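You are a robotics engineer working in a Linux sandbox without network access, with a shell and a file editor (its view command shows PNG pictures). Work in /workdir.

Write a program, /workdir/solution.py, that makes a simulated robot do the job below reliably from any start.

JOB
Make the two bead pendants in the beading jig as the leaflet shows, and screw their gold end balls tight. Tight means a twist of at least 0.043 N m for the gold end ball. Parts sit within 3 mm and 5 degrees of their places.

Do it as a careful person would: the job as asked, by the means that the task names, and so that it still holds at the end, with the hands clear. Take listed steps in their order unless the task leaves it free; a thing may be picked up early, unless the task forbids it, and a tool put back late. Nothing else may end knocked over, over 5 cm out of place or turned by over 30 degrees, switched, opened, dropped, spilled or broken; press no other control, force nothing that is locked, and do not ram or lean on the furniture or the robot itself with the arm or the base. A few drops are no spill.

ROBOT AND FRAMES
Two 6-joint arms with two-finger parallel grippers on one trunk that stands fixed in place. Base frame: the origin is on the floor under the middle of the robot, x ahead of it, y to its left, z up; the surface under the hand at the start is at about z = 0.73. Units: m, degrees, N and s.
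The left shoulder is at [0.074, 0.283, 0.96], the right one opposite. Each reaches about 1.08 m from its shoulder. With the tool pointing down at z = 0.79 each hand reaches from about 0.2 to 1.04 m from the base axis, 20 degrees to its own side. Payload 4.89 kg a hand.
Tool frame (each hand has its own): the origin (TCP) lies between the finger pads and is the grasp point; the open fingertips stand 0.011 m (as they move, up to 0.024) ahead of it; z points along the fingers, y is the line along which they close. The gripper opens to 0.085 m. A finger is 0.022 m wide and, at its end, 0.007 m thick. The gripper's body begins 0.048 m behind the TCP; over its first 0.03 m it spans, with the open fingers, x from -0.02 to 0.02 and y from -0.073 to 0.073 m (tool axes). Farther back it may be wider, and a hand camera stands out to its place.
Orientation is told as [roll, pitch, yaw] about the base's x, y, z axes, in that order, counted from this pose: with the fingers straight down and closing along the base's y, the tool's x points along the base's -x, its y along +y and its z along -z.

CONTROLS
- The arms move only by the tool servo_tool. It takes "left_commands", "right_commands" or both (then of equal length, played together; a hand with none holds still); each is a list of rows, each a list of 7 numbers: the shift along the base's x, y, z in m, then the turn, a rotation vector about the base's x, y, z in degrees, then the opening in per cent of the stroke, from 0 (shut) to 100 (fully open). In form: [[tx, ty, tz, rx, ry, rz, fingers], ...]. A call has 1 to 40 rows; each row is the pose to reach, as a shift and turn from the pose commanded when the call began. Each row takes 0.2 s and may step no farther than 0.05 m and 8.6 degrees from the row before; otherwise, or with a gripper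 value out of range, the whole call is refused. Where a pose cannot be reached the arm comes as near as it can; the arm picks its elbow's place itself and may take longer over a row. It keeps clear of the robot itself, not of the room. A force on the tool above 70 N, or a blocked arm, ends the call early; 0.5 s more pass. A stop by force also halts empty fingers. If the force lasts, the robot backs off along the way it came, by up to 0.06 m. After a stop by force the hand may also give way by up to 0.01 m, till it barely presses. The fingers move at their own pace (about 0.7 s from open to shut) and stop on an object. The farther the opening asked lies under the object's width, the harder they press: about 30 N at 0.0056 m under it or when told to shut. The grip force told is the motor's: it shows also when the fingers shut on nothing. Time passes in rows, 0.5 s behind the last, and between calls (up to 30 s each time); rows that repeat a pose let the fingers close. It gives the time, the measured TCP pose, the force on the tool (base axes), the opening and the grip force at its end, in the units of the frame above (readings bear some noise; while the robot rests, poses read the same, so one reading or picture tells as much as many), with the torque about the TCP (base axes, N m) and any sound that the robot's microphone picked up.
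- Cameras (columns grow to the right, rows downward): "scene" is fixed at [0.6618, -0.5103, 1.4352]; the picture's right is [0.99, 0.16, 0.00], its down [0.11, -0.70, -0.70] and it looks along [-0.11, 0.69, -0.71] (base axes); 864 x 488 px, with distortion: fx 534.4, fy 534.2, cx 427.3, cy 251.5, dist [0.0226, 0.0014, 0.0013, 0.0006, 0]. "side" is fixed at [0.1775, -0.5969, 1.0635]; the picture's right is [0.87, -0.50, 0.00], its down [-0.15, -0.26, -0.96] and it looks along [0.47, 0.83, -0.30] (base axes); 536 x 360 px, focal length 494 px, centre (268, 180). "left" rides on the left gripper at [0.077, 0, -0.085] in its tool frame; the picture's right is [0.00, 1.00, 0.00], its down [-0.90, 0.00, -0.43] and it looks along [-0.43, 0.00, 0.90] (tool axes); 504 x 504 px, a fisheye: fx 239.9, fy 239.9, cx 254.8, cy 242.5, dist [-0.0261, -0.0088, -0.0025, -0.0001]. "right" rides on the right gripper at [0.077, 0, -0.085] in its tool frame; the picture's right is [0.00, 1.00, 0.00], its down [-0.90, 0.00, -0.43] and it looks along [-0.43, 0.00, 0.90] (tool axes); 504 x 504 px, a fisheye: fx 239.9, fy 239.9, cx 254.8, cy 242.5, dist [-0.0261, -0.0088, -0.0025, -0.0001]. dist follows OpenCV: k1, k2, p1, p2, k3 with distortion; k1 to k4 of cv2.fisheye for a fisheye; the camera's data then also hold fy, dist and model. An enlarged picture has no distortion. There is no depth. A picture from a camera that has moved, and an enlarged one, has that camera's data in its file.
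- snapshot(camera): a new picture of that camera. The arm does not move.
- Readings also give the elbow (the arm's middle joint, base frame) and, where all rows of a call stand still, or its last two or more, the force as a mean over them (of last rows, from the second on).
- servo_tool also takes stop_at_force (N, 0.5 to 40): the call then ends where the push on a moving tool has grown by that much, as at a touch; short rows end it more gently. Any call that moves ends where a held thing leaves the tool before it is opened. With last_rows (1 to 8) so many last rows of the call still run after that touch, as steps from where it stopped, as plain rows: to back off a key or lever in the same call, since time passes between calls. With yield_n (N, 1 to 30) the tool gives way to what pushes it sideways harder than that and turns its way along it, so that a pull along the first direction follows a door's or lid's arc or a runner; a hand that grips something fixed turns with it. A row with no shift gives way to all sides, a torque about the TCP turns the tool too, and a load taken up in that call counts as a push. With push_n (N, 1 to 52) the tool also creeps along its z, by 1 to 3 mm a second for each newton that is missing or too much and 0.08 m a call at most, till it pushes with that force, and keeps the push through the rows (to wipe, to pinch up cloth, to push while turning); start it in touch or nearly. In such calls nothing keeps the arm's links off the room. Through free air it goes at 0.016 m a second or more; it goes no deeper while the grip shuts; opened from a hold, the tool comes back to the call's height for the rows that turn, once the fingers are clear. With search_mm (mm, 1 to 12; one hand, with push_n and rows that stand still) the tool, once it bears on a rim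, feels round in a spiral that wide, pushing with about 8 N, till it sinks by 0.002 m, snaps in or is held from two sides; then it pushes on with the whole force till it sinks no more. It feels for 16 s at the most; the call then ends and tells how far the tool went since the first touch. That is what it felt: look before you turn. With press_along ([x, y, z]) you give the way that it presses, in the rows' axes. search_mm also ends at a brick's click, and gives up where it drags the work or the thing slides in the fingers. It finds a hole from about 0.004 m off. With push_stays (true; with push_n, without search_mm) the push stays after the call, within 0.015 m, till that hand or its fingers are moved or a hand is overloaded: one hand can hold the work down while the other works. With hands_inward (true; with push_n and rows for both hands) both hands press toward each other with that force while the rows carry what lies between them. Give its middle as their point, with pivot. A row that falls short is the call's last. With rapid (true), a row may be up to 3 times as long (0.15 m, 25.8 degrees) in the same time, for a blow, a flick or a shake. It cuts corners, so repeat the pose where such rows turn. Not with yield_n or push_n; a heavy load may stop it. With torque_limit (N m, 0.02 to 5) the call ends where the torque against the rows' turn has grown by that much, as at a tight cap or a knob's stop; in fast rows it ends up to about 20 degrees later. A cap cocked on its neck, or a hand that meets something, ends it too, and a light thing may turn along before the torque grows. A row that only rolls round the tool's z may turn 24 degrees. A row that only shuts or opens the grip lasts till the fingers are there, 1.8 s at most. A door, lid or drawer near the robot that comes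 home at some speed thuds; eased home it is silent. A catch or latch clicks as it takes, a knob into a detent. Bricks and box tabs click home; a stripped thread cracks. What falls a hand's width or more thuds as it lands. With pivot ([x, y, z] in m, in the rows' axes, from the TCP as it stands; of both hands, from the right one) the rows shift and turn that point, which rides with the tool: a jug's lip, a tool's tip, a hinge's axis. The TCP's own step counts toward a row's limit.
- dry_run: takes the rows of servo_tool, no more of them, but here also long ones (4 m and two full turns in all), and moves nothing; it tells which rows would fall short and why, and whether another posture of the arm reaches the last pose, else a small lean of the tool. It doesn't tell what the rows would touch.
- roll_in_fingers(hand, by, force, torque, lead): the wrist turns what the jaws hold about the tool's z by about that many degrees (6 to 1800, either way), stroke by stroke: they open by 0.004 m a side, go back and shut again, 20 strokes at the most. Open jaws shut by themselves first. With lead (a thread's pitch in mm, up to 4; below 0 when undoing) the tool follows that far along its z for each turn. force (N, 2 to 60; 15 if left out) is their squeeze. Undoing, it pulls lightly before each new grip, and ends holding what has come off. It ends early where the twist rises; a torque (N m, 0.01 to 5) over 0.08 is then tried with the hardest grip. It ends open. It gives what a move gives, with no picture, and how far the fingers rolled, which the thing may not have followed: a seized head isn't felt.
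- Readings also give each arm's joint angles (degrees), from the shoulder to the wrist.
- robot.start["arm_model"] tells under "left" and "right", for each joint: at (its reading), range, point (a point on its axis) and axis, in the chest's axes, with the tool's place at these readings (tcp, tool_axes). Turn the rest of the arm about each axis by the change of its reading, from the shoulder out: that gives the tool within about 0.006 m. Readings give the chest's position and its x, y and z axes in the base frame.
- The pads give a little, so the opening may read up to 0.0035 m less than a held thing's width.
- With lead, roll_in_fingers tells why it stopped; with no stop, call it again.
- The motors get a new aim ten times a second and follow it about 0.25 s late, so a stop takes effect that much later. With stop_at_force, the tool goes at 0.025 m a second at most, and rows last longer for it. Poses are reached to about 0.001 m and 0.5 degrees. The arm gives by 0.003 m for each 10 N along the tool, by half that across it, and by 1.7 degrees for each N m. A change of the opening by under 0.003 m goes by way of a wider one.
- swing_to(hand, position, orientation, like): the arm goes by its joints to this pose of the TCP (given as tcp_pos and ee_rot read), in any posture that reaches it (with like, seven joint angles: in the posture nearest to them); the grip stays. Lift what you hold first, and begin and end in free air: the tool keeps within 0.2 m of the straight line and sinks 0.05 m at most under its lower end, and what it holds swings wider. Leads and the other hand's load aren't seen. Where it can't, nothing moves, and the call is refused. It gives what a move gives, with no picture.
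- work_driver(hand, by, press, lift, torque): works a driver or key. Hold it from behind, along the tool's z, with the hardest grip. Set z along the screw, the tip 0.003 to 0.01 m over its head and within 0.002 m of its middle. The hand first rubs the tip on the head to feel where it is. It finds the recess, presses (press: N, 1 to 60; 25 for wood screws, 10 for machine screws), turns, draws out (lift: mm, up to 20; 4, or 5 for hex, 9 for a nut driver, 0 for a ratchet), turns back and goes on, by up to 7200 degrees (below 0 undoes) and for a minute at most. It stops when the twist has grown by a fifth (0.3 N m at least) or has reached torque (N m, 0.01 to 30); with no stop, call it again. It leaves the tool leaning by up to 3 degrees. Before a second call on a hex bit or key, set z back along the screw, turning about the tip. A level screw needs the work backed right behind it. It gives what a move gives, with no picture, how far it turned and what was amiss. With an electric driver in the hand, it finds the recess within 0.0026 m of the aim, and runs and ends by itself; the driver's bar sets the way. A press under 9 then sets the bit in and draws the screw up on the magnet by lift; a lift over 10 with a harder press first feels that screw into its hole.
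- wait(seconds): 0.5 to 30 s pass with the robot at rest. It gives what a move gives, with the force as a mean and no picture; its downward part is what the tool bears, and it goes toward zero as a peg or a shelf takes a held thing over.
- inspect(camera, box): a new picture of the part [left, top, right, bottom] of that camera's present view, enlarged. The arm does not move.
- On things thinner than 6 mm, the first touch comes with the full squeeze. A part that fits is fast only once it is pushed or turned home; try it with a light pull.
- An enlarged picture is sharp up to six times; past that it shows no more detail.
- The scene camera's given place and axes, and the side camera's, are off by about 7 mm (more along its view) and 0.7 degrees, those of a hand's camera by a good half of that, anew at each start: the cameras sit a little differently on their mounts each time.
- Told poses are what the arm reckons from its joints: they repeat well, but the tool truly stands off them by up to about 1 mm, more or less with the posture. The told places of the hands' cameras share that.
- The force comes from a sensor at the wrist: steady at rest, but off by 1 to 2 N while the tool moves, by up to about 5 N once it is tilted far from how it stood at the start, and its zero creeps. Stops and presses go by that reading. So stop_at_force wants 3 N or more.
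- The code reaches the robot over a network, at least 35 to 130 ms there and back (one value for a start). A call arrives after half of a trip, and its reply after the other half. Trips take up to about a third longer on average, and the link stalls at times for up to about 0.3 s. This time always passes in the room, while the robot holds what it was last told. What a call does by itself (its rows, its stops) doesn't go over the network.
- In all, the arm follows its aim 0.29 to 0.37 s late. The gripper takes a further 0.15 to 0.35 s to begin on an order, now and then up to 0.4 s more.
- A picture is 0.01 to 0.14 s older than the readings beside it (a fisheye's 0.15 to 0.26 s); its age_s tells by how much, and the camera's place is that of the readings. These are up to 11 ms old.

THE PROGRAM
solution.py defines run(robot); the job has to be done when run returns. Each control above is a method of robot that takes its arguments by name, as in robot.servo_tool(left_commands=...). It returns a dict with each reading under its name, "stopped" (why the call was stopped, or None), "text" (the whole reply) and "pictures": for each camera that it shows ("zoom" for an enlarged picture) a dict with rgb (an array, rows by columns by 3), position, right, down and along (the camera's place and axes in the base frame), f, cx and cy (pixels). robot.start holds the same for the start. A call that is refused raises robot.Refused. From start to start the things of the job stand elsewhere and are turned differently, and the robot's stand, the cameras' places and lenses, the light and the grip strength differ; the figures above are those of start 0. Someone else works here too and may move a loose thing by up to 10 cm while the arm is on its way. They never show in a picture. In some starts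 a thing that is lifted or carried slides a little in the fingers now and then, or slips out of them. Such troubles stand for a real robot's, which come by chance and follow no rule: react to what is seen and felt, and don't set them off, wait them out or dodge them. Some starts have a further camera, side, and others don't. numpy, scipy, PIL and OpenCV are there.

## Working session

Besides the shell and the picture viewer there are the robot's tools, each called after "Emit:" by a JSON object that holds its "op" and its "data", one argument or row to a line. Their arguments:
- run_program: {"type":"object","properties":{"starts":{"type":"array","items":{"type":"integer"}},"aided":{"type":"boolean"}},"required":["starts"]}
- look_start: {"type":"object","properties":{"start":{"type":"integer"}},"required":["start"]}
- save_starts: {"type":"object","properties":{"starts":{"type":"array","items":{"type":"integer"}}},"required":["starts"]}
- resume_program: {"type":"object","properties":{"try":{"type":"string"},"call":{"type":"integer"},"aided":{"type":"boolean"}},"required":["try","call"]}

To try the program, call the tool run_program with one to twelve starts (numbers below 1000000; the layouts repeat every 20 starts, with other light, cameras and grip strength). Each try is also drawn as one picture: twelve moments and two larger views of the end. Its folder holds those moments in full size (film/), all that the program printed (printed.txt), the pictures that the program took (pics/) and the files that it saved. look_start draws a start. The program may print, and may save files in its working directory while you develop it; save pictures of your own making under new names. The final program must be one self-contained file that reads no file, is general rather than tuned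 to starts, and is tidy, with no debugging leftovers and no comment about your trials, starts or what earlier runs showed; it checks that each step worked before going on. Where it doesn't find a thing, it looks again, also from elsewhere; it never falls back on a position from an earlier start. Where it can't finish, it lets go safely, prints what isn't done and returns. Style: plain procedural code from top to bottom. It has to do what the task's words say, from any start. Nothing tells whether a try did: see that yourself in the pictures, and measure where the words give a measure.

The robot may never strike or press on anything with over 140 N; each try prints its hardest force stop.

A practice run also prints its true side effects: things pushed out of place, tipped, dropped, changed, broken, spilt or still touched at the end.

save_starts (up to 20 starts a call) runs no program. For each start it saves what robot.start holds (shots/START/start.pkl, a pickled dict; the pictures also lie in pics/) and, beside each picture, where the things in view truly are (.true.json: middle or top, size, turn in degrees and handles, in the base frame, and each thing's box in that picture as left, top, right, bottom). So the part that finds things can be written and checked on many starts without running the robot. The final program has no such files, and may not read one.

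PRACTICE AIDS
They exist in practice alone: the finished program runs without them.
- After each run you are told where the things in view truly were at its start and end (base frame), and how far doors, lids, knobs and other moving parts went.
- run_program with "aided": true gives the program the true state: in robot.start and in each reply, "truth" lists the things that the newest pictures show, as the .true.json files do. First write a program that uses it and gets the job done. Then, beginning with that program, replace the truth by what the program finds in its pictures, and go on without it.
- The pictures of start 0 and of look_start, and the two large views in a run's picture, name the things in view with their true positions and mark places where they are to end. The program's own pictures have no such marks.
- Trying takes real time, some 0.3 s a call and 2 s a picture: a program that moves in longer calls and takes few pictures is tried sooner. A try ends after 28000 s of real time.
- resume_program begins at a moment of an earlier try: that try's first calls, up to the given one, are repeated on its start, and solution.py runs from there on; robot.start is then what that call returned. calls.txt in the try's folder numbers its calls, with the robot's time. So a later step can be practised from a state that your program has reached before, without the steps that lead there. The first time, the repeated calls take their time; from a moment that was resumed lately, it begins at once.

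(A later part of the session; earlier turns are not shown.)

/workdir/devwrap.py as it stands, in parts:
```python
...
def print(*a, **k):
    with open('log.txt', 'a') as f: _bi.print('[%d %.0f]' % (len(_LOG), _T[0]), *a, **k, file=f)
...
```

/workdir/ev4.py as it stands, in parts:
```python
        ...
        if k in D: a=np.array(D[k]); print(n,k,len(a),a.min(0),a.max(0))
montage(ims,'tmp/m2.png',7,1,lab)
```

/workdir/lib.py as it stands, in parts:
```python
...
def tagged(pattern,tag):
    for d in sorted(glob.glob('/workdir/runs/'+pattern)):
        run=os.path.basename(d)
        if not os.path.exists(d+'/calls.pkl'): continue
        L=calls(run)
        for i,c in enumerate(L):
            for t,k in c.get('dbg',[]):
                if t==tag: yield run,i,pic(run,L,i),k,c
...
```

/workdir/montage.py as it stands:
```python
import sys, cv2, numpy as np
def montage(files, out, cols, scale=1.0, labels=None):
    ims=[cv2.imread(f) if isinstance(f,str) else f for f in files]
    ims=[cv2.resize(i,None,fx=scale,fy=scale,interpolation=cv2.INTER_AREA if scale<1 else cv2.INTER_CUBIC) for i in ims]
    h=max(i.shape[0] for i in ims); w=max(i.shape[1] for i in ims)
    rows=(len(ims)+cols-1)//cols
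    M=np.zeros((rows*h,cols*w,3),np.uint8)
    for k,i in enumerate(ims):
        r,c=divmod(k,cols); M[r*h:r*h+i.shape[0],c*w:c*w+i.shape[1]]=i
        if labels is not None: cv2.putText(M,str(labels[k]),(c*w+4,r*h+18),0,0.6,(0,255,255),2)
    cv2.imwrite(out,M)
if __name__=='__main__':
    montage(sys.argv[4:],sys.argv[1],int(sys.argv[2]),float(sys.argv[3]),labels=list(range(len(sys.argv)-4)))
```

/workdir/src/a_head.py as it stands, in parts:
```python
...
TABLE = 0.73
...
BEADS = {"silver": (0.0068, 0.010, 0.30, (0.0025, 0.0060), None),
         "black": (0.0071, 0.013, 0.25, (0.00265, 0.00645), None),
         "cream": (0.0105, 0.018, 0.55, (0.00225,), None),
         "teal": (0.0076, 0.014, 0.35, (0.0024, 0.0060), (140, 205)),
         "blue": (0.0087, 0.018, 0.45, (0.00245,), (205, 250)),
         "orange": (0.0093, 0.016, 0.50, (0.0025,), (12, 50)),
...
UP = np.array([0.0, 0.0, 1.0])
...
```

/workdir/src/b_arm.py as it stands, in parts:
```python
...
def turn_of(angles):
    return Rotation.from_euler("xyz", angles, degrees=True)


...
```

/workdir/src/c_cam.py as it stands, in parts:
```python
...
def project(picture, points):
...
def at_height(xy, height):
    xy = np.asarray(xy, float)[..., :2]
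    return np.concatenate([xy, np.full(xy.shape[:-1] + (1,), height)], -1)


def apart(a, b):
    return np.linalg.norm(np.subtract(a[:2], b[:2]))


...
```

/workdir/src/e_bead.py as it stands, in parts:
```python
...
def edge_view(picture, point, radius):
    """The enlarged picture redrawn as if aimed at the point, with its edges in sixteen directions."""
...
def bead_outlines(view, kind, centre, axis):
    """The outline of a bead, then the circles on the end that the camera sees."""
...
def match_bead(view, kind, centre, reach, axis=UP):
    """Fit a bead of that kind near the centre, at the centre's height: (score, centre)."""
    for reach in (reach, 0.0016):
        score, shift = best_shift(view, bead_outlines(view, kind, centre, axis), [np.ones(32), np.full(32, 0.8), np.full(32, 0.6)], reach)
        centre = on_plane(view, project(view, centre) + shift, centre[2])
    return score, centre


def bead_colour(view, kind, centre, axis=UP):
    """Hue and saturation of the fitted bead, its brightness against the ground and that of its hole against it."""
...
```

Emit:
{"op": "run_program", "data": {
  "starts": [38,39,40,41],
  "aided": true
}}

```text
start 38: the program ran to its end; ended at 121 s after 157 calls; force stops 0; side effects: pendant bead is still touched; picture: runs/017_start38/film.png
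truly, at the start (base frame, m): pendant bar middle [0.782, 0.316, 0.783], turned -95.0 degrees; silver spacer bead middle [0.59, 0.024, 0.735], turned -68.0 degrees; teal barrel bead middle [0.516, 0.189, 0.737], turned 116.0 degrees; cream round bead middle [0.66, -0.08, 0.739], turned -144.0 degrees; teal barrel bead middle [0.671, 0.31, 0.737], turned 157.0 degrees; silver spacer bead middle [0.786, 0.089, 0.735], turned 35.0 degrees; pendant bar middle [0.778, 0.268, 0.783], turned -95.0 degrees; black drum bead middle [0.601, -0.155, 0.736], turned 103.0 degrees; orange round bead middle [0.713, 0.367, 0.738], turned 64.0 degrees; red melon bead middle [0.583, 0.374, 0.739], turned 155.0 degrees; blue barrel bead middle [0.815, -0.1, 0.739], turned -5.0 degrees; gold end ball middle [0.721, 0.438, 0.737], turned -2.0 degrees; gold end ball middle [0.643, 0.021, 0.737], turned 154.0 degrees; copper sheet middle [0.668, -0.283, 0.747], turned -90.0 degrees; green round bead middle [0.713, -0.099, 0.738], turned -90.0 degrees; plate rest middle [0.718, -0.283, 0.738], turned -90.0 degrees
truly, at the end (base frame, m): pendant bar middle [0.782, 0.316, 0.783], turned -95.0 degrees; silver spacer bead middle [0.59, 0.024, 0.735], turned -68.0 degrees; teal barrel bead middle [0.516, 0.189, 0.737], turned 116.0 degrees; cream round bead middle [0.66, -0.08, 0.739], turned -144.0 degrees; teal barrel bead middle [0.652, 0.371, 0.737], turned 157.0 degrees; silver spacer bead middle [0.786, 0.089, 0.735], turned 35.0 degrees; pendant bar middle [0.778, 0.268, 0.783], turned -95.0 degrees; black drum bead middle [0.601, -0.155, 0.736], turned 103.0 degrees; orange round bead middle [0.713, 0.367, 0.738], turned 64.0 degrees; red melon bead middle [0.538, 0.454, 0.865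], turned 155.0 degrees; blue barrel bead middle [0.815, -0.1, 0.739], turned -5.0 degrees; gold end ball middle [0.721, 0.438, 0.737], turned -2.0 degrees; gold end ball middle [0.635, -0.051, 0.737], turned 155.0 degrees; findings block middle [0.78, 0.292, 0.741], turned -95.0 degrees; purple barrel bead middle [0.643, 0.168, 0.737], turned -90.0 degrees; brass thumb nut middle [0.643, -0.463, 0.738], turned -90.0 degrees
^^^^^^^^^^^^^^^^^^^^^^^^^^^^^
  File "solution.py", line 99, in play
    stopped = note(robot.servo_tool(**{hand + "_commands": np.array(rows).tolist()}, **options))["stopped"]
                   ~~~~~~~~~~~~~~~~^^^^^^^^^^^^^^^^^^^^^^^^^^^^^^^^^^^^^^^^^^^^^^^^^^^^^^^^^^^^
  File "solution.py", line 1018, in call
    r = getattr(s._r, name)(**kw)
           ~~~~~~~~~~~~^^
Refused: row 1 steps farther than a row can; nothing moved

start 39: the program ran to its end; ended at 277 s after 219 calls; force stops 0; side effects: none; picture: runs/017_start39/film.png
truly, at the start (base frame, m): pendant bar middle [0.739, 0.272, 0.783], turned -92.0 degrees; silver spacer bead middle [0.538, -0.131, 0.735], turned -69.0 degrees; teal barrel bead middle [0.805, 0.289, 0.737], turned 43.0 degrees; cream round bead middle [0.813, 0.194, 0.739], turned 171.0 degrees; teal barrel bead middle [0.566, 0.182, 0.737], turned -129.0 degrees; silver spacer bead middle [0.51, -0.094, 0.735], turned 54.0 degrees; pendant bar middle [0.738, 0.224, 0.783], turned -92.0 degrees; black drum bead middle [0.837, -0.038, 0.736], turned 157.0 degrees; orange round bead middle [0.623, 0.09, 0.738], turned 162.0 degrees; red melon bead middle [0.621, 0.33, 0.739], turned 110.0 degrees; blue barrel bead middle [0.817, -0.143, 0.739], turned -121.0 degrees; gold end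 ball middle [0.673, 0.248, 0.737], turned 76.0 degrees; gold end ball middle [0.585, 0.068, 0.737], turned -18.0 degrees; green round bead middle [0.713, -0.099, 0.738], turned -90.0 degrees; copper sheet middle [0.668, -0.283, 0.747], turned -90.0 degrees; purple barrel bead middle [0.643, 0.168, 0.737], turned -90.0 degrees
truly, at the end (base frame, m): pendant bar middle [0.739, 0.272, 0.783], turned -92.0 degrees; silver spacer bead middle [0.505, -0.168, 0.735], turned -53.0 degrees; teal barrel bead middle [0.833, 0.365, 0.737], turned 40.0 degrees; cream round bead middle [0.856, 0.24, 0.739], turned -91.0 degrees; teal barrel bead middle [0.484, 0.222, 0.737], turned -117.0 degrees; silver spacer bead middle [0.43, -0.166, 0.737], turned 106.0 degrees; pendant bar middle [0.738, 0.224, 0.783], turned -92.0 degrees; black drum bead middle [0.837, -0.038, 0.736], turned 157.0 degrees; orange round bead middle [0.638, 0.034, 0.738], turned 153.0 degrees; red melon bead middle [0.551, 0.451, 0.739], turned 131.0 degrees; blue barrel bead middle [0.817, -0.143, 0.739], turned -121.0 degrees; gold end ball middle [0.656, 0.295, 0.737], turned 45.0 degrees; gold end ball middle [0.471, 0.05, 0.736], turned -73.0 degrees; copper sheet middle [0.668, -0.283, 0.747], turned -90.0 degrees; green round bead middle [0.713, -0.099, 0.738], turned -90.0 degrees; plate rest middle [0.718, -0.283, 0.738], turned -90.0 degrees

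start 40: the program ran to its end; ended at 286 s after 236 calls; force stops 0; side effects: none; picture: runs/017_start40/film.png
truly, at the start (base frame, m): pendant bar middle [0.568, 0.293, 0.783], turned -68.0 degrees; silver spacer bead middle [0.476, -0.187, 0.735], turned -58.0 degrees; teal barrel bead middle [0.503, 0.104, 0.737], turned -83.0 degrees; cream round bead middle [0.685, -0.174, 0.739], turned -122.0 degrees; teal barrel bead middle [0.741, -0.01, 0.737], turned 67.0 degrees; silver spacer bead middle [0.525, -0.137, 0.735], turned -70.0 degrees; pendant bar middle [0.586, 0.248, 0.783], turned -68.0 degrees; black drum bead middle [0.549, -0.068, 0.736], turned -148.0 degrees; orange round bead middle [0.707, 0.177, 0.738], turned -69.0 degrees; red melon bead middle [0.66, 0.317, 0.739], turned 92.0 degrees; blue barrel bead middle [0.67, -0.044, 0.739], turned 106.0 degrees; gold end ball middle [0.549, 0.119, 0.737], turned -76.0 degrees; gold end ball middle [0.453, -0.105, 0.737], turned 60.0 degrees; findings block middle [0.577, 0.27, 0.741], turned -68.0 degrees; green round bead middle [0.613, -0.099, 0.738], turned -90.0 degrees; bead pattern card middle [0.785, 0.435, 0.856], turned -92.0 degrees
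truly, at the end (base frame, m): pendant bar middle [0.568, 0.293, 0.783], turned -68.0 degrees; silver spacer bead middle [0.453, -0.226, 0.735], turned -28.0 degrees; teal barrel bead middle [0.389, 0.109, 0.737], turned -64.0 degrees; cream round bead middle [0.685, -0.174, 0.739], turned -122.0 degrees; teal barrel bead middle [0.587, -0.144, 0.738], turned 148.0 degrees; silver spacer bead middle [0.471, -0.14, 0.735], turned -70.0 degrees; pendant bar middle [0.586, 0.248, 0.783], turned -68.0 degrees; black drum bead middle [0.593, -0.164, 0.736], turned 131.0 degrees; orange round bead middle [0.738, 0.217, 0.738], turned -52.0 degrees; red melon bead middle [0.649, 0.397, 0.741], turned 82.0 degrees; blue barrel bead middle [0.688, -0.126, 0.739], turned 136.0 degrees; gold end ball middle [0.424, 0.195, 0.736], turned 27.0 degrees; gold end ball middle [0.376, -0.238, 0.736], turned 4.0 degrees; green round bead middle [0.613, -0.099, 0.738], turned -90.0 degrees; copper sheet middle [0.568, -0.283, 0.747], turned -90.0 degrees; plate rest middle [0.618, -0.283, 0.738], turned -90.0 degrees

start 41: the program ran to its end; ended at 316 s after 264 calls; force stops 0; side effects: none; picture: runs/017_start41/film.png
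truly, at the start (base frame, m): pendant bar middle [0.684, 0.339, 0.783], turned -103.0 degrees; silver spacer bead middle [0.555, 0.05, 0.735], turned 33.0 degrees; teal barrel bead middle [0.631, 0.219, 0.737], turned 61.0 degrees; cream round bead middle [0.538, -0.03, 0.739], turned -143.0 degrees; teal barrel bead middle [0.403, 0.234, 0.737], turned -13.0 degrees; silver spacer bead middle [0.506, 0.059, 0.735], turned -74.0 degrees; pendant bar middle [0.673, 0.292, 0.783], turned -103.0 degrees; black drum bead middle [0.567, -0.179, 0.736], turned -130.0 degrees; orange round bead middle [0.513, 0.016, 0.738], turned 10.0 degrees; red melon bead middle [0.479, -0.038, 0.739], turned -165.0 degrees; blue barrel bead middle [0.639, -0.158, 0.739], turned -127.0 degrees; gold end ball middle [0.614, -0.037, 0.737], turned -92.0 degrees; gold end ball middle [0.592, 0.153, 0.737], turned -88.0 degrees; green round bead middle [0.613, -0.099, 0.738], turned -90.0 degrees; findings block middle [0.678, 0.315, 0.741], turned -103.0 degrees; copper sheet middle [0.568, -0.283, 0.747], turned -90.0 degrees
truly, at the end (base frame, m): pendant bar middle [0.684, 0.339, 0.783], turned -103.0 degrees; silver spacer bead middle [0.473, 0.006, 0.735], turned -20.0 degrees; teal barrel bead middle [0.628, 0.28, 0.737], turned 99.0 degrees; cream round bead middle [0.549, -0.1, 0.74], turned -89.0 degrees; teal barrel bead middle [0.417, 0.294, 0.738], turned -24.0 degrees; silver spacer bead middle [0.442, 0.04, 0.735], turned -91.0 degrees; pendant bar middle [0.673, 0.292, 0.783], turned -103.0 degrees; black drum bead middle [0.476, -0.267, 0.737], turned -151.0 degrees; orange round bead middle [0.418, 0.124, 0.739], turned -29.0 degrees; red melon bead middle [0.413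, -0.071, 0.741], turned 80.0 degrees; blue barrel bead middle [0.541, -0.315, 0.756], turned 34.0 degrees; gold end ball middle [0.614, -0.037, 0.737], turned -92.0 degrees; gold end ball middle [0.438, 0.344, 0.736], turned 30.0 degrees; green round bead middle [0.613, -0.099, 0.738], turned -90.0 degrees; purple barrel bead middle [0.543, 0.168, 0.737], turned -90.0 degrees; pendant leaflet middle [0.859, 0.064, 0.863], turned -95.0 degrees
```

```bash
cd /workdir && grep -h 'DROP\|Error' runs/017*/log.txt | cut -d' ' -f4- | sort | cut -c1-100
```

```text
black 0.02 [([0.045, -0.094, 0.736], 0)] dir [0.5 0.9]
black 0.04 [([-0.026, -0.1, 0.754], 0)] dir [0.3 1. ]
blue 0.04 [([-0.098, -0.158, 0.756], 180)] dir [-0.  1.]
blue 0.04 [([0.019, -0.081, 0.739], 0)] dir [-0.2  1. ]
cream 0.02 [([0.011, -0.07, 0.74], 47)] dir [0.6 0.8]
cream 0.02 [([0.043, 0.046, 0.739], 180)] dir [-0.6 -0.8]
gold 0.02 [([-0.018, 0.048, 0.737], 0)] dir [ 0.4 -0.9]
gold 0.02 [([-0.115, -0.018, 0.736], 88)] dir [1.  0.2]
gold 0.04 [([-0.075, -0.131, 0.736], 88)] dir [0.7 0.7]
gold 0.04 [([-0.124, 0.077, 0.736], 88)] dir [ 1.  -0.2]
gold 0.04 [([0.021, -0.193, 0.737], 0)] dir [ 0.6 -0.8]
orange 0.02 [([-0.095, 0.108, 0.739], 90)] dir [0.8 0.5]
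orange 0.02 [([0.032, 0.04, 0.738], 0)] dir [-0.6 -0.8]
red 0.02 [([-0.011, 0.08, 0.741], 49)] dir [-0.1 -1. ]
red 0.02 [([-0.066, -0.032, 0.741], 131)] dir [0.8 0.6]
red 0.04 [([-0.071, 0.121, 0.739], 0)] dir [ 0.4 -0.9]
silver 0.02 [([-0.022, -0.037, 0.735], 0)] dir [0.5 0.9]
silver 0.02 [([-0.028, 0.037, 0.735], 0)] dir [0.7 0.8]
silver 0.02 [([-0.033, -0.053, 0.735], 0)] dir [1.  0.3]
silver 0.04 [([-0.006, -0.073, 0.735], 0)] dir [0.8 0.6]
silver 0.04 [([-0.05, 0.007, 0.735], 0)] dir [0.9 0.5]
teal 0.02 [([-0.004, 0.06, 0.737], 0)] dir [ 0.1 -1. ]
teal 0.02 [([-0.019, 0.06, 0.737], 0)] dir [ 0.3 -1. ]
teal 0.04 [([-0.083, 0.04, 0.737], 0)] dir [ 0.9 -0.4]
teal 0.04 [([-0.114, 0.006, 0.737], 0)] dir [ 1.  -0.1]
teal 0.04 [([-0.153, -0.133, 0.738], 90)] dir [-0.7  0.7]
teal 0.04 [([0.015, 0.059, 0.738], 90)] dir [ 0.9 -0.5]
teal 0.04 [([0.027, 0.076, 0.737], 0)] dir [-0.3 -0.9]
```

```bash
cd /workdir && cat > ev5.py <<'EOF'
from lib import *
import sys,time
def tilted(tilt,yaw): return turn_of((0,-tilt,yaw)).apply(UP)
def rest_height(kind,axis):
    radius,height,rounding=BEADS[kind][:3]; s=np.linspace(-1,1,21)
    return TABLE+np.max(radius*np.sqrt(1-rounding*s*s)*np.hypot(*axis[:2])+s*height/2*abs(axis[2]))
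ims=[];lab=[]
for pat in sys.argv[1:]:
  for run,i,p,k,c in tagged(pat,'fallen'):
    kind=k['kind']; T=[t for t in c['reply']['truth'] if kind in t['name']]
    if not T: continue
    t=min(T,key=lambda t:apart(t['centre'],k['t']['centre']))
    if t['tilt']<5 or (t['tilt']>175 and kind!='gold'): continue
    xy=np.array(k['t']['centre'][:2]); v=edge_view(p,at_height(xy,TABLE+0.008),0.036)
    t0=time.time(); F={}
    for tilt in (0,48,90):
        F[tilt]=max(((*match_bead(v,kind,at_height(xy,rest_height(kind,tilted(tilt,y))),0.016,tilted(tilt,y)),y) for y in range(0,[1,360,180][(0,48,90).index(tilt)],10)),key=lambda f:f[0])
    tilt=max(F,key=lambda x:F[x][0]); s,cc,y=F[tilt]; ax=tilted(tilt,y)
    print(kind,t['tilt'],t['yaw'],{a:(round(f[0],2),f[2]) for a,f in F.items()},np.round((cc-t['centre'])*1000,1),np.round(bead_colour(v,kind,cc,ax),2),round(time.time()-t0,2))
    u=project(v,cc); h=int(0.016/v['pixel']); b=cv2.getRectSubPix(v['rgb'],(2*h,2*h),tuple(u)); kk=200/(2*h)
    b=cv2.resize(np.uint8(np.clip(b,0,255))[...,::-1],(200,200),interpolation=cv2.INTER_CUBIC)
    for ln in bead_outlines(v,kind,cc,ax):
        for q in ln: cv2.circle(b,tuple(np.round((q-u+h)*kk).astype(int)),1,(0,255,255),-1)
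    ims.append(b); lab.append(f"{t['tilt']}>{tilt} {s:.2f}")
montage(ims,'tmp/m2.png',8,1,lab)
EOF
python3 ev5.py '017*'
```

```text
gold 88 -73.0 {0: (0.67, 0), 48: (0.64, 20), 90: (0.54, 10)} [ 0.9 -0.3  1. ] [37.84  0.64  1.07  1.21] 0.08
gold 88 -73.0 {0: (0.6, 0), 48: (0.74, 20), 90: (0.55, 10)} [-0.9 -0.4  2.5] [38.02  0.64  0.96  1.29] 0.11
gold 88 27.0 {0: (0.69, 0), 48: (0.6, 110), 90: (0.55, 120)} [-1.7 -0.3  1. ] [39.46  0.61  1.11  1.02] 0.08
gold 88 27.0 {0: (0.64, 0), 48: (0.64, 310), 90: (0.53, 120)} [-0.9 -0.7  1. ] [39.7   0.62  1.04  1.43] 0.1
red 49 82.0 {0: (0.47, 0), 48: (0.79, 10), 90: (0.6, 10)} [0.  0.  1.3] [3.15 0.72 1.24 0.52] 0.12
red 49 82.0 {0: (0.42, 0), 48: (0.88, 10), 90: (0.52, 90)} [-0.2  0.2  1.3] [2.63 0.7  1.09 0.34] 0.16
gold 88 4.0 {0: (0.59, 0), 48: (0.68, 90), 90: (0.53, 90)} [-1.7 -0.   2.5] [37.61  0.62  1.22  1.17] 0.19
gold 88 4.0 {0: (0.69, 0), 48: (0.6, 80), 90: (0.55, 90)} [-1.2 -1.1  1. ] [39.58  0.6   1.36  1.13] 0.1
teal 90 148.0 {0: (0.36, 0), 48: (0.52, 80), 90: (0.64, 50)} [-0.9 -0.6 -0.4] [173.57   0.59   1.16   0.71] 0.15
teal 90 148.0 {0: (0.39, 0), 48: (0.38, 30), 90: (0.59, 60)} [-0.2 -1.1 -0.4] [174.32   0.63   1.15   0.77] 0.21
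cream 47 -89.0 {0: (0.5, 0), 48: (0.75, 170), 90: (0.73, 80)} [-0.  -0.3  1.3] [46.91  0.23  1.79  0.59] 0.12
cream 47 -89.0 {0: (0.49, 0), 48: (0.56, 20), 90: (0.61, 70)} [0.5 0.4 0.5] [49.62  0.19  1.69  0.98] 0.16
red 131 80.0 {0: (0.58, 0), 48: (0.68, 10), 90: (0.62, 80)} [0.6 0.3 1.3] [2.54 0.78 1.07 0.37] 0.11
red 131 80.0 {0: (0.56, 0), 48: (0.77, 10), 90: (0.53, 90)} [0.7 0.2 1.3] [2.   0.76 1.02 0.25] 0.15
orange 90 -29.0 {0: (0.56, 0), 48: (0.49, 30), 90: (0.6, 60)} [-0.  -0.6  0.3] [23.56  0.83  1.4   0.7 ] 0.11
orange 90 -29.0 {0: (0.49, 0), 48: (0.48, 0), 90: (0.56, 60)} [-0.2 -1.1  0.3] [22.84  0.83  1.25  0.64] 0.15
teal 90 -24.0 {0: (0.39, 0), 48: (0.4, 240), 90: (0.63, 70)} [ 0.9  0.6 -0.4] [170.18   0.56   0.83   0.84] 0.14
teal 90 -24.0 {0: (0.41, 0), 48: (0.4, 350), 90: (0.55, 70)} [ 0.2  0.2 -0.4] [171.     0.57   0.78   0.85] 0.2
```

View /workdir/tmp/m2.png

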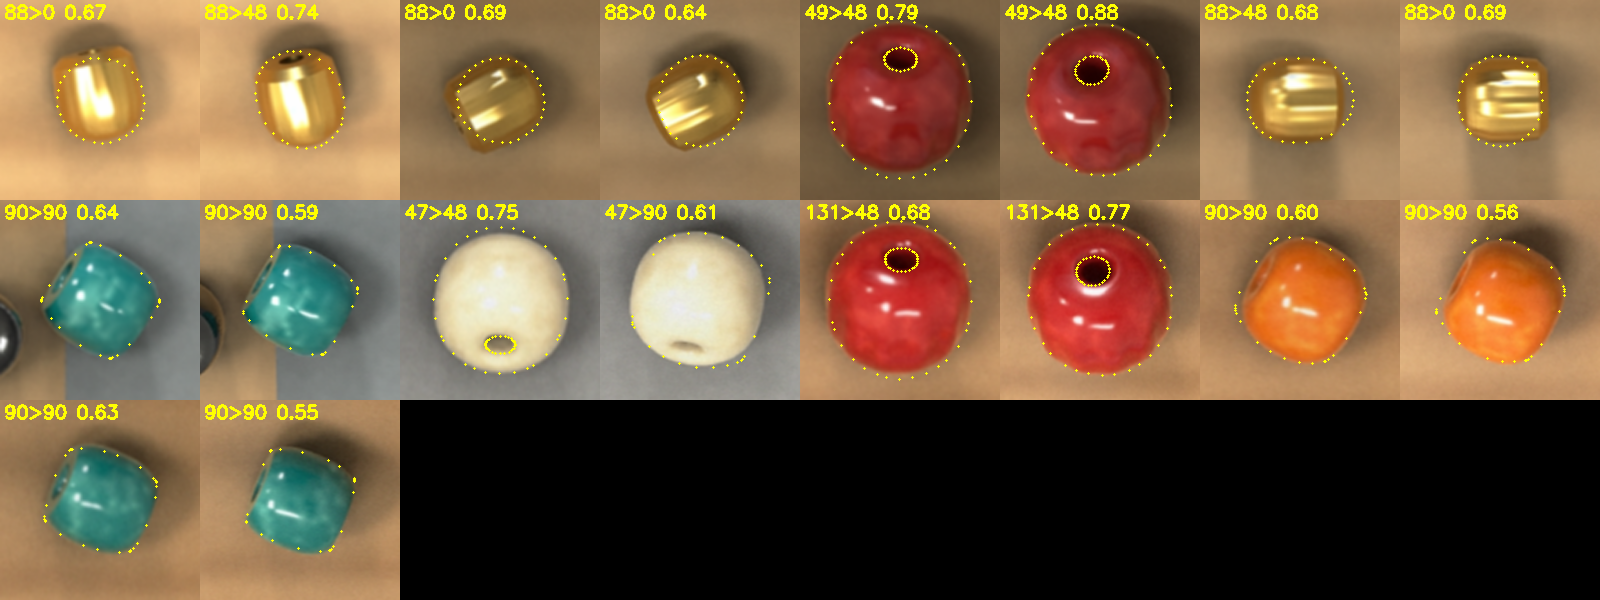

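```bash
cd /workdir && cat build.sh && wc -l src/* && cat src/a_head.py src/b_arm.py src/c_cam.py src/d_jig.py
```

```text
#!/bin/bash
# dev build: library + given main + logging wrapper
cd /workdir; cat src/[a-y]_*.py ${1:-src/z_run.py} devwrap.py > solution.py; python3 -m py_compile solution.py; date
   67 src/a_head.py
  100 src/b_arm.py
   87 src/c_cam.py
  106 src/d_jig.py
  149 src/e_bead.py
   58 src/f_bar.py
  111 src/g_look.py
   92 src/h_pick.py
  196 src/i_place.py
   30 src/z_run.py
  996 total
"""Make the two bead pendants in the beading jig and screw their gold end balls tight."""
import cv2
import numpy as np
from scipy.ndimage import gaussian_filter1d, map_coordinates, maximum_filter
from scipy.optimize import least_squares
from scipy.spatial.transform import Rotation

# ---------------------------------------------------------------- the parts (m)

TABLE = 0.73
JIG_TOP = TABLE + 0.030
JIG_SIZE = (0.032, 0.116)        # the white top: across, along
JIG_BASE = (0.062, 0.152)
SLOT = 0.036                     # from the jig's middle to each slot
BLOCK_TOP = TABLE + 0.023
BLOCK_SIZE = (0.044, 0.096)
BLOCK_HOLE = 0.024               # from the findings block's middle to each hole
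EYE = 0.015                      # a pendant bar from below: eye, flange, rod
FLANGE = 0.003
FLANGE_RADIUS = 0.008
ROD = 0.072
ROD_TOP = JIG_TOP + FLANGE + ROD
LEAD = 0.0007                    # the end ball's thread
TIGHT = 0.08                     # N m: the 0.043 asked for, and room for the wrist sensor's noise

# kind -> radius, height, rounding of the flank, radii of the circles on its ends (hole, rim), range of hue in degrees
BEADS = {"silver": (0.0068, 0.010, 0.30, (0.0025, 0.0060), None),
         "black": (0.0071, 0.013, 0.25, (0.00265, 0.00645), None),
         "cream": (0.0105, 0.018, 0.55, (0.00225,), None),
         "teal": (0.0076, 0.014, 0.35, (0.0024, 0.0060), (140, 205)),
         "blue": (0.0087, 0.018, 0.45, (0.00245,), (205, 250)),
         "orange": (0.0093, 0.016, 0.50, (0.0025,), (12, 50)),
         "red": (0.0111, 0.019, 0.48, (0.0025,), (-20, 14)),
         "gold": (0.0067, 0.014, 0.40, (), (24, 58)),
         "green": (0.0091, 0.016, 0.80, (0.0026,), (75, 140)),
         "purple": (0.0076, 0.014, 0.27, (0.0024,), (250, 320))}

# the leaflet's steps in order: (pendant as seen from the jig's red stripe, part)
STEPS = [("left", "bar"), ("right", "bar"),
         ("left", "silver"), ("right", "black"), ("left", "teal"), ("right", "orange"),
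         ("left", "cream"), ("right", "red"), ("left", "teal"), ("right", "blue"), ("left", "silver"),
         ("left", "gold"), ("right", "gold")]

# ---------------------------------------------------------------- the robot

HANDS = ("left", "right")
SHOULDER = {"left": np.array([0.06, 0.42]), "right": np.array([0.06, -0.42])}
PARK = {"left": (0.42, 0.40), "right": (0.40, -0.45)}
REACH = 0.87
FINGERS_DOWN = np.diag([-1.0, 1.0, -1.0])
UP = np.array([0.0, 0.0, 1.0])
STROKE = 0.0852
TIP = 0.024                      # the nearly shut fingertips stand this far ahead of the TCP
BEAD_GRIP = TABLE + TIP + 0.002  # heights of the TCP
BAR_GRIP = BLOCK_TOP + 0.060
TRAVEL = ROD_TOP + TIP + 0.022
BAR_TRAVEL = ROD_TOP + 0.125
SURVEY = TABLE + 0.23

reading = {}                     # the newest readings
aim = {}                         # hand -> commanded [position, (roll, pitch, yaw), opening]
lens = {}                        # hand -> the hand camera's data in the tool frame
mount = {}                       # hand -> correction of the camera's told pose (turn, shift)
jig = {}                         # hand -> the jig's (x, y, yaw) as that hand sees it
block = []                       # the findings block's x, y, yaw
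loose = []                       # the parts seen on the table and in the block
pendant = {}                     # side -> the parts in place


# ---------------------------------------------------------------- moving

def note(reply):
    reading.update({k: v for k, v in reply.items() if k.startswith(HANDS)})
    return reply


def tcp(hand):
    return np.array(reading[hand + "_tcp_pos"], float)


def gap(hand):
    return reading[hand + "_finger_gap"]


def turn_of(angles):
    return Rotation.from_euler("xyz", angles, degrees=True)


def tool_axes(angles):
    return turn_of(angles).as_matrix() @ FINGERS_DOWN


def play(robot, hand, poses, **options):
    """Run poses (position, angles, opening in m) as one call; tell why it stopped, if it did."""
    place, angles, _ = aim[hand]
    back = turn_of(angles).inv()
    rows = [[*(p - place), *(turn_of(a) * back).as_rotvec(degrees=True), np.clip(100 * g / STROKE, 0, 100)]
            for p, a, g in poses]
    stopped = note(robot.servo_tool(**{hand + "_commands": np.array(rows).tolist()}, **options))["stopped"]
    path = np.array([np.r_[p, a] for p, a, _ in [aim[hand]] + poses])
    end = path[-1]
    if stopped:                  # the commanded pose stays on the path, as far along as the tool got
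        path = np.concatenate([np.linspace(a, b, 100) for a, b in zip(path, path[1:])])
        turned = (turn_of(path[:, 3:]).inv() * turn_of(reading[hand + "_ee_rot"])).magnitude()
        end = path[np.hypot(np.linalg.norm(path[:, :3] - tcp(hand), axis=1), 0.05 * turned).argmin()]
    aim[hand] = [end[:3], end[3:], poses[-1][2]]
    return stopped


def move(robot, hand, *places, angles=None, opening=None, step=0.04, turn_step=8.0, rest=0, **options):
    """Go through the places in straight lines; the tool turns on the longest of them."""
    place, was, width = aim[hand]
    places = [np.asarray(p, float) for p in places] or [place]
    angles = was if angles is None else np.asarray(angles, float)
    width = width if opening is None else opening
    legs = list(zip([place] + places[:-1], places))
    turning = int(np.argmax([np.linalg.norm((b - a)[:2]) for a, b in legs]))
    poses = []
    for i, (a, b) in enumerate(legs):
        first, last = (was if i <= turning else angles), (was if i < turning else angles)
        n = int(max(1, np.ceil(np.linalg.norm(b - a) / step), np.ceil(np.linalg.norm(last - first) / turn_step)))
        poses += [(a + (b - a) * k / n, first + (last - first) * k / n, width) for k in range(1, n + 1)]
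    poses += poses[-1:] * rest
    while poses:
        n = min(len(poses), 40)
        while np.abs(poses[n - 1][1] - aim[hand][1]).max() > 330:
            n -= 1
        stopped = play(robot, hand, poses[:n], **options)
        if stopped:
            return stopped
        poses = poses[n:]
    return None


def go(robot, hand, place, angles=(0, 0, 0), opening=None, over=TRAVEL):
    """Go to a place in free air, above the pendants, and come to rest there."""
    over = max(over, min(aim[hand][0][2], place[2]))
    way = [at_height(aim[hand][0], over)] * int(aim[hand][0][2] < over) + [at_height(place, max(over, place[2]))]
    stopped = move(robot, hand, *way, *[place] * int(place[2] < over), angles=angles, opening=opening, rest=2)
    if not stopped:              # keep the reckoning of the commanded pose in step with the readings
        off = tcp(hand) - aim[hand][0]
        turned = (reading[hand + "_ee_rot"] - aim[hand][1] + 180) % 360 - 180
        share = 1.0 if np.linalg.norm(off) > 0.002 or np.abs(turned).max() > 1 else 0.25
        aim[hand][:2] = aim[hand][0] + share * off, aim[hand][1] + share * turned
    return stopped


def lower(robot, hand, place, step=0.005, force=5):
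    """Go to the place gently; tell whether the tool met something on the way."""
    return bool(move(robot, hand, place, step=step, stop_at_force=force))


def grip(robot, hand, opening):
    move(robot, hand, opening=opening)


def in_tool(hand, point):
    return (point - tcp(hand)) @ tool_axes(reading[hand + "_ee_rot"])


def in_room(hand, point):
    return tcp(hand) + tool_axes(reading[hand + "_ee_rot"]) @ point


def within_reach(hand, xy):
    out = np.asarray(xy[:2]) - SHOULDER[hand]
    return SHOULDER[hand] + out * min(1.0, REACH / np.linalg.norm(out))


# ---------------------------------------------------------------- cameras

def axes_of(picture):
    return np.c_[picture["right"], picture["down"], picture["along"]]


def corrected(picture, correction):
    """The picture with its camera's pose put right by a turn and a shift in the camera's axes."""
    axes = axes_of(picture)
    right, down, along = (axes @ Rotation.from_rotvec(correction[:3]).as_matrix()).T
    return dict(picture, position=picture["position"] + axes @ correction[3:6], right=right, down=down, along=along)


def project(picture, points):
    points = np.asarray(points, float)
    x, y, z = np.moveaxis((points - picture["position"]) @ axes_of(picture), -1, 0)
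    if picture.get("model") == "fisheye":
        off = np.hypot(x, y) + 1e-12
        t = np.arctan2(off, z)
        bent = t * np.polyval([*picture["dist"][::-1], 1.0], t * t) / off
        return np.stack([picture["cx"] - 0.5 + picture["f"] * bent * x,
                         picture["cy"] - 0.5 + picture["fy"] * bent * y], -1)
    z = np.maximum(z, 1e-6)
    return np.stack([picture["cx"] + picture["f"] * x / z, picture["cy"] + picture["f"] * y / z], -1)


def on_plane(picture, pixel, height):
    """Where the ray through a pixel of an enlarged picture meets the level plane at that height."""
    ray = axes_of(picture) @ [(pixel[0] - picture["cx"]) / picture["f"], (pixel[1] - picture["cy"]) / picture["f"], 1]
    return picture["position"] + ray * (height - picture["position"][2]) / ray[2]


def from_hand(hand, picture):
    """A hand camera's picture, placed by the tool's pose and the camera's measured mount."""
    return corrected(dict(picture, position=in_room(hand, lens[hand]["position"])), mount[hand])


def snapshot(robot, hand):
    return from_hand(hand, robot.snapshot(camera=hand)["pictures"][hand])


def enlarge(robot, hand, point, radius):
    """An enlarged picture of what lies within the radius of the point."""
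    axes = tool_axes(reading[hand + "_ee_rot"])
    camera = from_hand(hand, dict(lens[hand], **{k: axes @ lens[hand][k] for k in ("right", "down", "along")}))
    half = max(30, camera["f"] * np.arctan(radius / np.linalg.norm(point - camera["position"])))
    u, v = np.clip(project(camera, point), half, np.array(camera["rgb"].shape[1::-1]) - half)
    box = [int(round(b)) for b in (u - half, v - half, u + half, v + half)]
    return from_hand(hand, robot.inspect(camera=hand, box=box)["pictures"]["zoom"])


def flat(yaw):
    c, s = np.cos(np.radians(yaw)), np.sin(np.radians(yaw))
    return np.array([[c, -s], [s, c]])


def at_height(xy, height):
    xy = np.asarray(xy, float)[..., :2]
    return np.concatenate([xy, np.full(xy.shape[:-1] + (1,), height)], -1)


def apart(a, b):
    return np.linalg.norm(np.subtract(a[:2], b[:2]))


def grid(corner, size, cell):
    """Level points: rows run along x, columns along y."""
    return np.stack(np.meshgrid(*[c + np.arange(0, s, cell) for c, s in zip(corner, size)], indexing="ij"), -1)


def sample(picture, points):
    """The colours at a grid of points, and which of them the picture shows."""
    uv = project(picture, points).astype(np.float32)
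    rows, columns = picture["rgb"].shape[:2]
    seen = (uv[..., 0] > 0) & (uv[..., 0] < columns - 1) & (uv[..., 1] > 0) & (uv[..., 1] < rows - 1)
    if picture.get("model") == "fisheye":
        seen &= np.hypot(uv[..., 0] - picture["cx"], uv[..., 1] - picture["cy"]) < 0.47 * columns
    colours = cv2.remap(picture["rgb"], uv[..., 0], uv[..., 1], cv2.INTER_LINEAR, borderMode=cv2.BORDER_REPLICATE)
    return colours.astype(np.float32), seen


def ways(n):
    """n directions, evenly spread round a circle."""
    t = np.arange(n) * 2 * np.pi / n
    return np.c_[np.cos(t), np.sin(t)]


# ---------------------------------------------------------------- the jig

def spot_jig(picture):
    """The best match of the jig's white top with its two slots: (score, x, y, yaw)."""
    cell = 0.002
    points = grid((0.25, -0.45), (0.8, 1.1), cell)
    colours, seen = sample(picture, at_height(points, JIG_TOP))
    ahead = (at_height(points, JIG_TOP) - picture["position"]) @ axes_of(picture)
    seen &= ahead[..., 1] < 0.3 * ahead[..., 2]          # the gripper fills the picture below that
    seen = cv2.erode(seen.astype(np.uint8), np.ones((13, 51), np.uint8))
    blue = colours[..., 2]
    best = (0.0, 0.0, 0.0, 0.0)
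    for yaw in range(-60, 61, 4):
        u, v = np.abs(np.moveaxis(grid((-0.07, -0.07), (0.141, 0.141), cell) @ flat(yaw), -1, 0))
        outside = np.maximum(u - JIG_SIZE[0] / 2, v - JIG_SIZE[1] / 2)
        slots = (u < 0.0025) & (np.abs(v - SLOT) < 0.007)
        pattern = cv2.GaussianBlur(((outside < 0) & ~slots).astype(np.float32), (0, 0), 0.8)
        near = (outside < 0.009).astype(np.float32)
        pattern = (pattern - pattern[near > 0].mean()) * near
        mean = cv2.filter2D(blue, -1, near / near.sum())
        spread = np.sqrt(np.maximum(cv2.filter2D(blue * blue, -1, near) - near.sum() * mean ** 2, 100 * near.sum()))
        score = cv2.filter2D(blue, -1, pattern) / (spread * np.linalg.norm(pattern)) * seen
        i = np.unravel_index(score.argmax(), score.shape)
        best = max(best, (float(score[i]), *points[i], float(yaw)))
    return best


def jig_rim(pose):
    """Points on the rim of the jig's top and the outward direction at each."""
    t = np.linspace(-0.42, 0.42, 14)[:, None]
    points, outward = [], []
    for side in np.array([[1, 0], [-1, 0], [0, 1], [0, -1]]):
        points.append((side / 2 + t * side[::-1]) * JIG_SIZE)
        outward.append(side + 0 * t)
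    axes = flat(pose[2]).T
    return at_height(np.vstack(points) @ axes + pose[:2], JIG_TOP), at_height(np.vstack(outward) @ axes, 0)


def rim_edges(picture, pose, reach):
    """The steps from white to darker within reach (m) of the jig's rim: pixels and their normals."""
    points, outward = jig_rim(pose)
    uv = project(picture, points)
    along = project(picture, points + 1e-4 * np.cross(outward, UP)) - uv
    along /= np.linalg.norm(along, axis=1, keepdims=True)
    normal = along[:, ::-1] * [1, -1]
    normal *= np.sign(np.sum((project(picture, points + 1e-4 * outward) - uv) * normal, 1, keepdims=True))
    span = reach * picture["f"] / np.linalg.norm(points.mean(0) - picture["position"])
    s = np.arange(-span - 1, span + 1, 0.25)
    white = picture["rgb"][..., 1:].mean(2)
    line = uv[:, None] + normal[:, None] * s[:, None]
    profile = sum(map_coordinates(white, np.moveaxis(line + k * along[:, None], -1, 0)[::-1], order=1, mode="nearest")
                  for k in (-1, 0, 1))
    fall = -gaussian_filter1d(profile, 4, axis=1, order=1)
    return uv + normal * s[fall.argmax(1), None], normal


def fit_jig(pictures, pose):
    """Fit the jig's pose and the camera's mount to pictures with told camera poses.

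    Gives both and the median misfit in pixels."""
    poses = [np.array(spot_jig(p)[1:]) for p in pictures]
    x = np.r_[np.zeros(6), pose]
    for reach in (0.005, 0.003, 0.0012, 0.0008):
        edges = [rim_edges(corrected(p, x[:6]), j, reach) for p, j in zip(pictures, poses)]

        def misfit(x):
            rim = jig_rim(x[6:])[0]
            return np.concatenate([np.sum((project(corrected(p, x[:6]), rim) - uv) * normal, 1)
                                   for p, (uv, normal) in zip(pictures, edges)] + [x[:3] / 0.012, x[3:6] / 0.012])

        fit = least_squares(misfit, x, loss="soft_l1", f_scale=0.4, x_scale=[1e-3] * 8 + [0.1])
        x, poses = fit.x, [fit.x[6:]] * len(pictures)
    return x[6:], x[:6], float(np.median(np.abs(fit.fun)))


def calibrate(robot, hand):
    """Find the jig, then measure it and the mount of this hand's camera from several sides."""
    mount[hand] = np.zeros(6)
    known = [pose[:2] for pose in jig.values()]
    for place in 2 * known or [(0.64, 0.12), (0.60, -0.02), (0.60, 0.26), (0.50, 0.10), (0.72, 0.05)]:
        go(robot, hand, at_height(within_reach(hand, place), SURVEY + 0.02), opening=STROKE)
        score, *pose = spot_jig(snapshot(robot, hand))
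        if score < 0.7 or any(apart(pose, xy) > 0.02 for xy in known):
            print("NO JIG", hand, score, pose)  # dev
            continue
        pictures = []
        for dx, dy, rise, yaw in [(0.02, 0, 0.20, 0), (0, -0.02, 0.125, -70), (-0.01, -0.045, 0.125, 0),
                                  (-0.01, 0.045, 0.125, 0), (0, 0.02, 0.125, 70)]:
            go(robot, hand, at_height(within_reach(hand, np.add(pose[:2], [dx, dy])), JIG_TOP + rise), (0, 0, yaw))
            pictures.append(enlarge(robot, hand, at_height(pose, JIG_TOP), 0.08))
        pose, correction, misfit = fit_jig(pictures, pose)
        print("calibrate", hand, score, pose, np.degrees(correction[:3]), correction[3:] * 1000, misfit)  # dev
        if misfit < 0.9:
            jig[hand], mount[hand] = pose, correction
            return


def slot_of(hand, side):
    return jig[hand][:2] + flat(jig[hand][2]) @ [0, SLOT if side == "left" else -SLOT]


def outside(pose, size, xy):
    """How far a place lies outside a rectangle."""
    return np.linalg.norm(np.maximum(np.abs((np.asarray(xy[:2]) - pose[:2]) @ flat(pose[2])) - np.divide(size, 2), 0))
```

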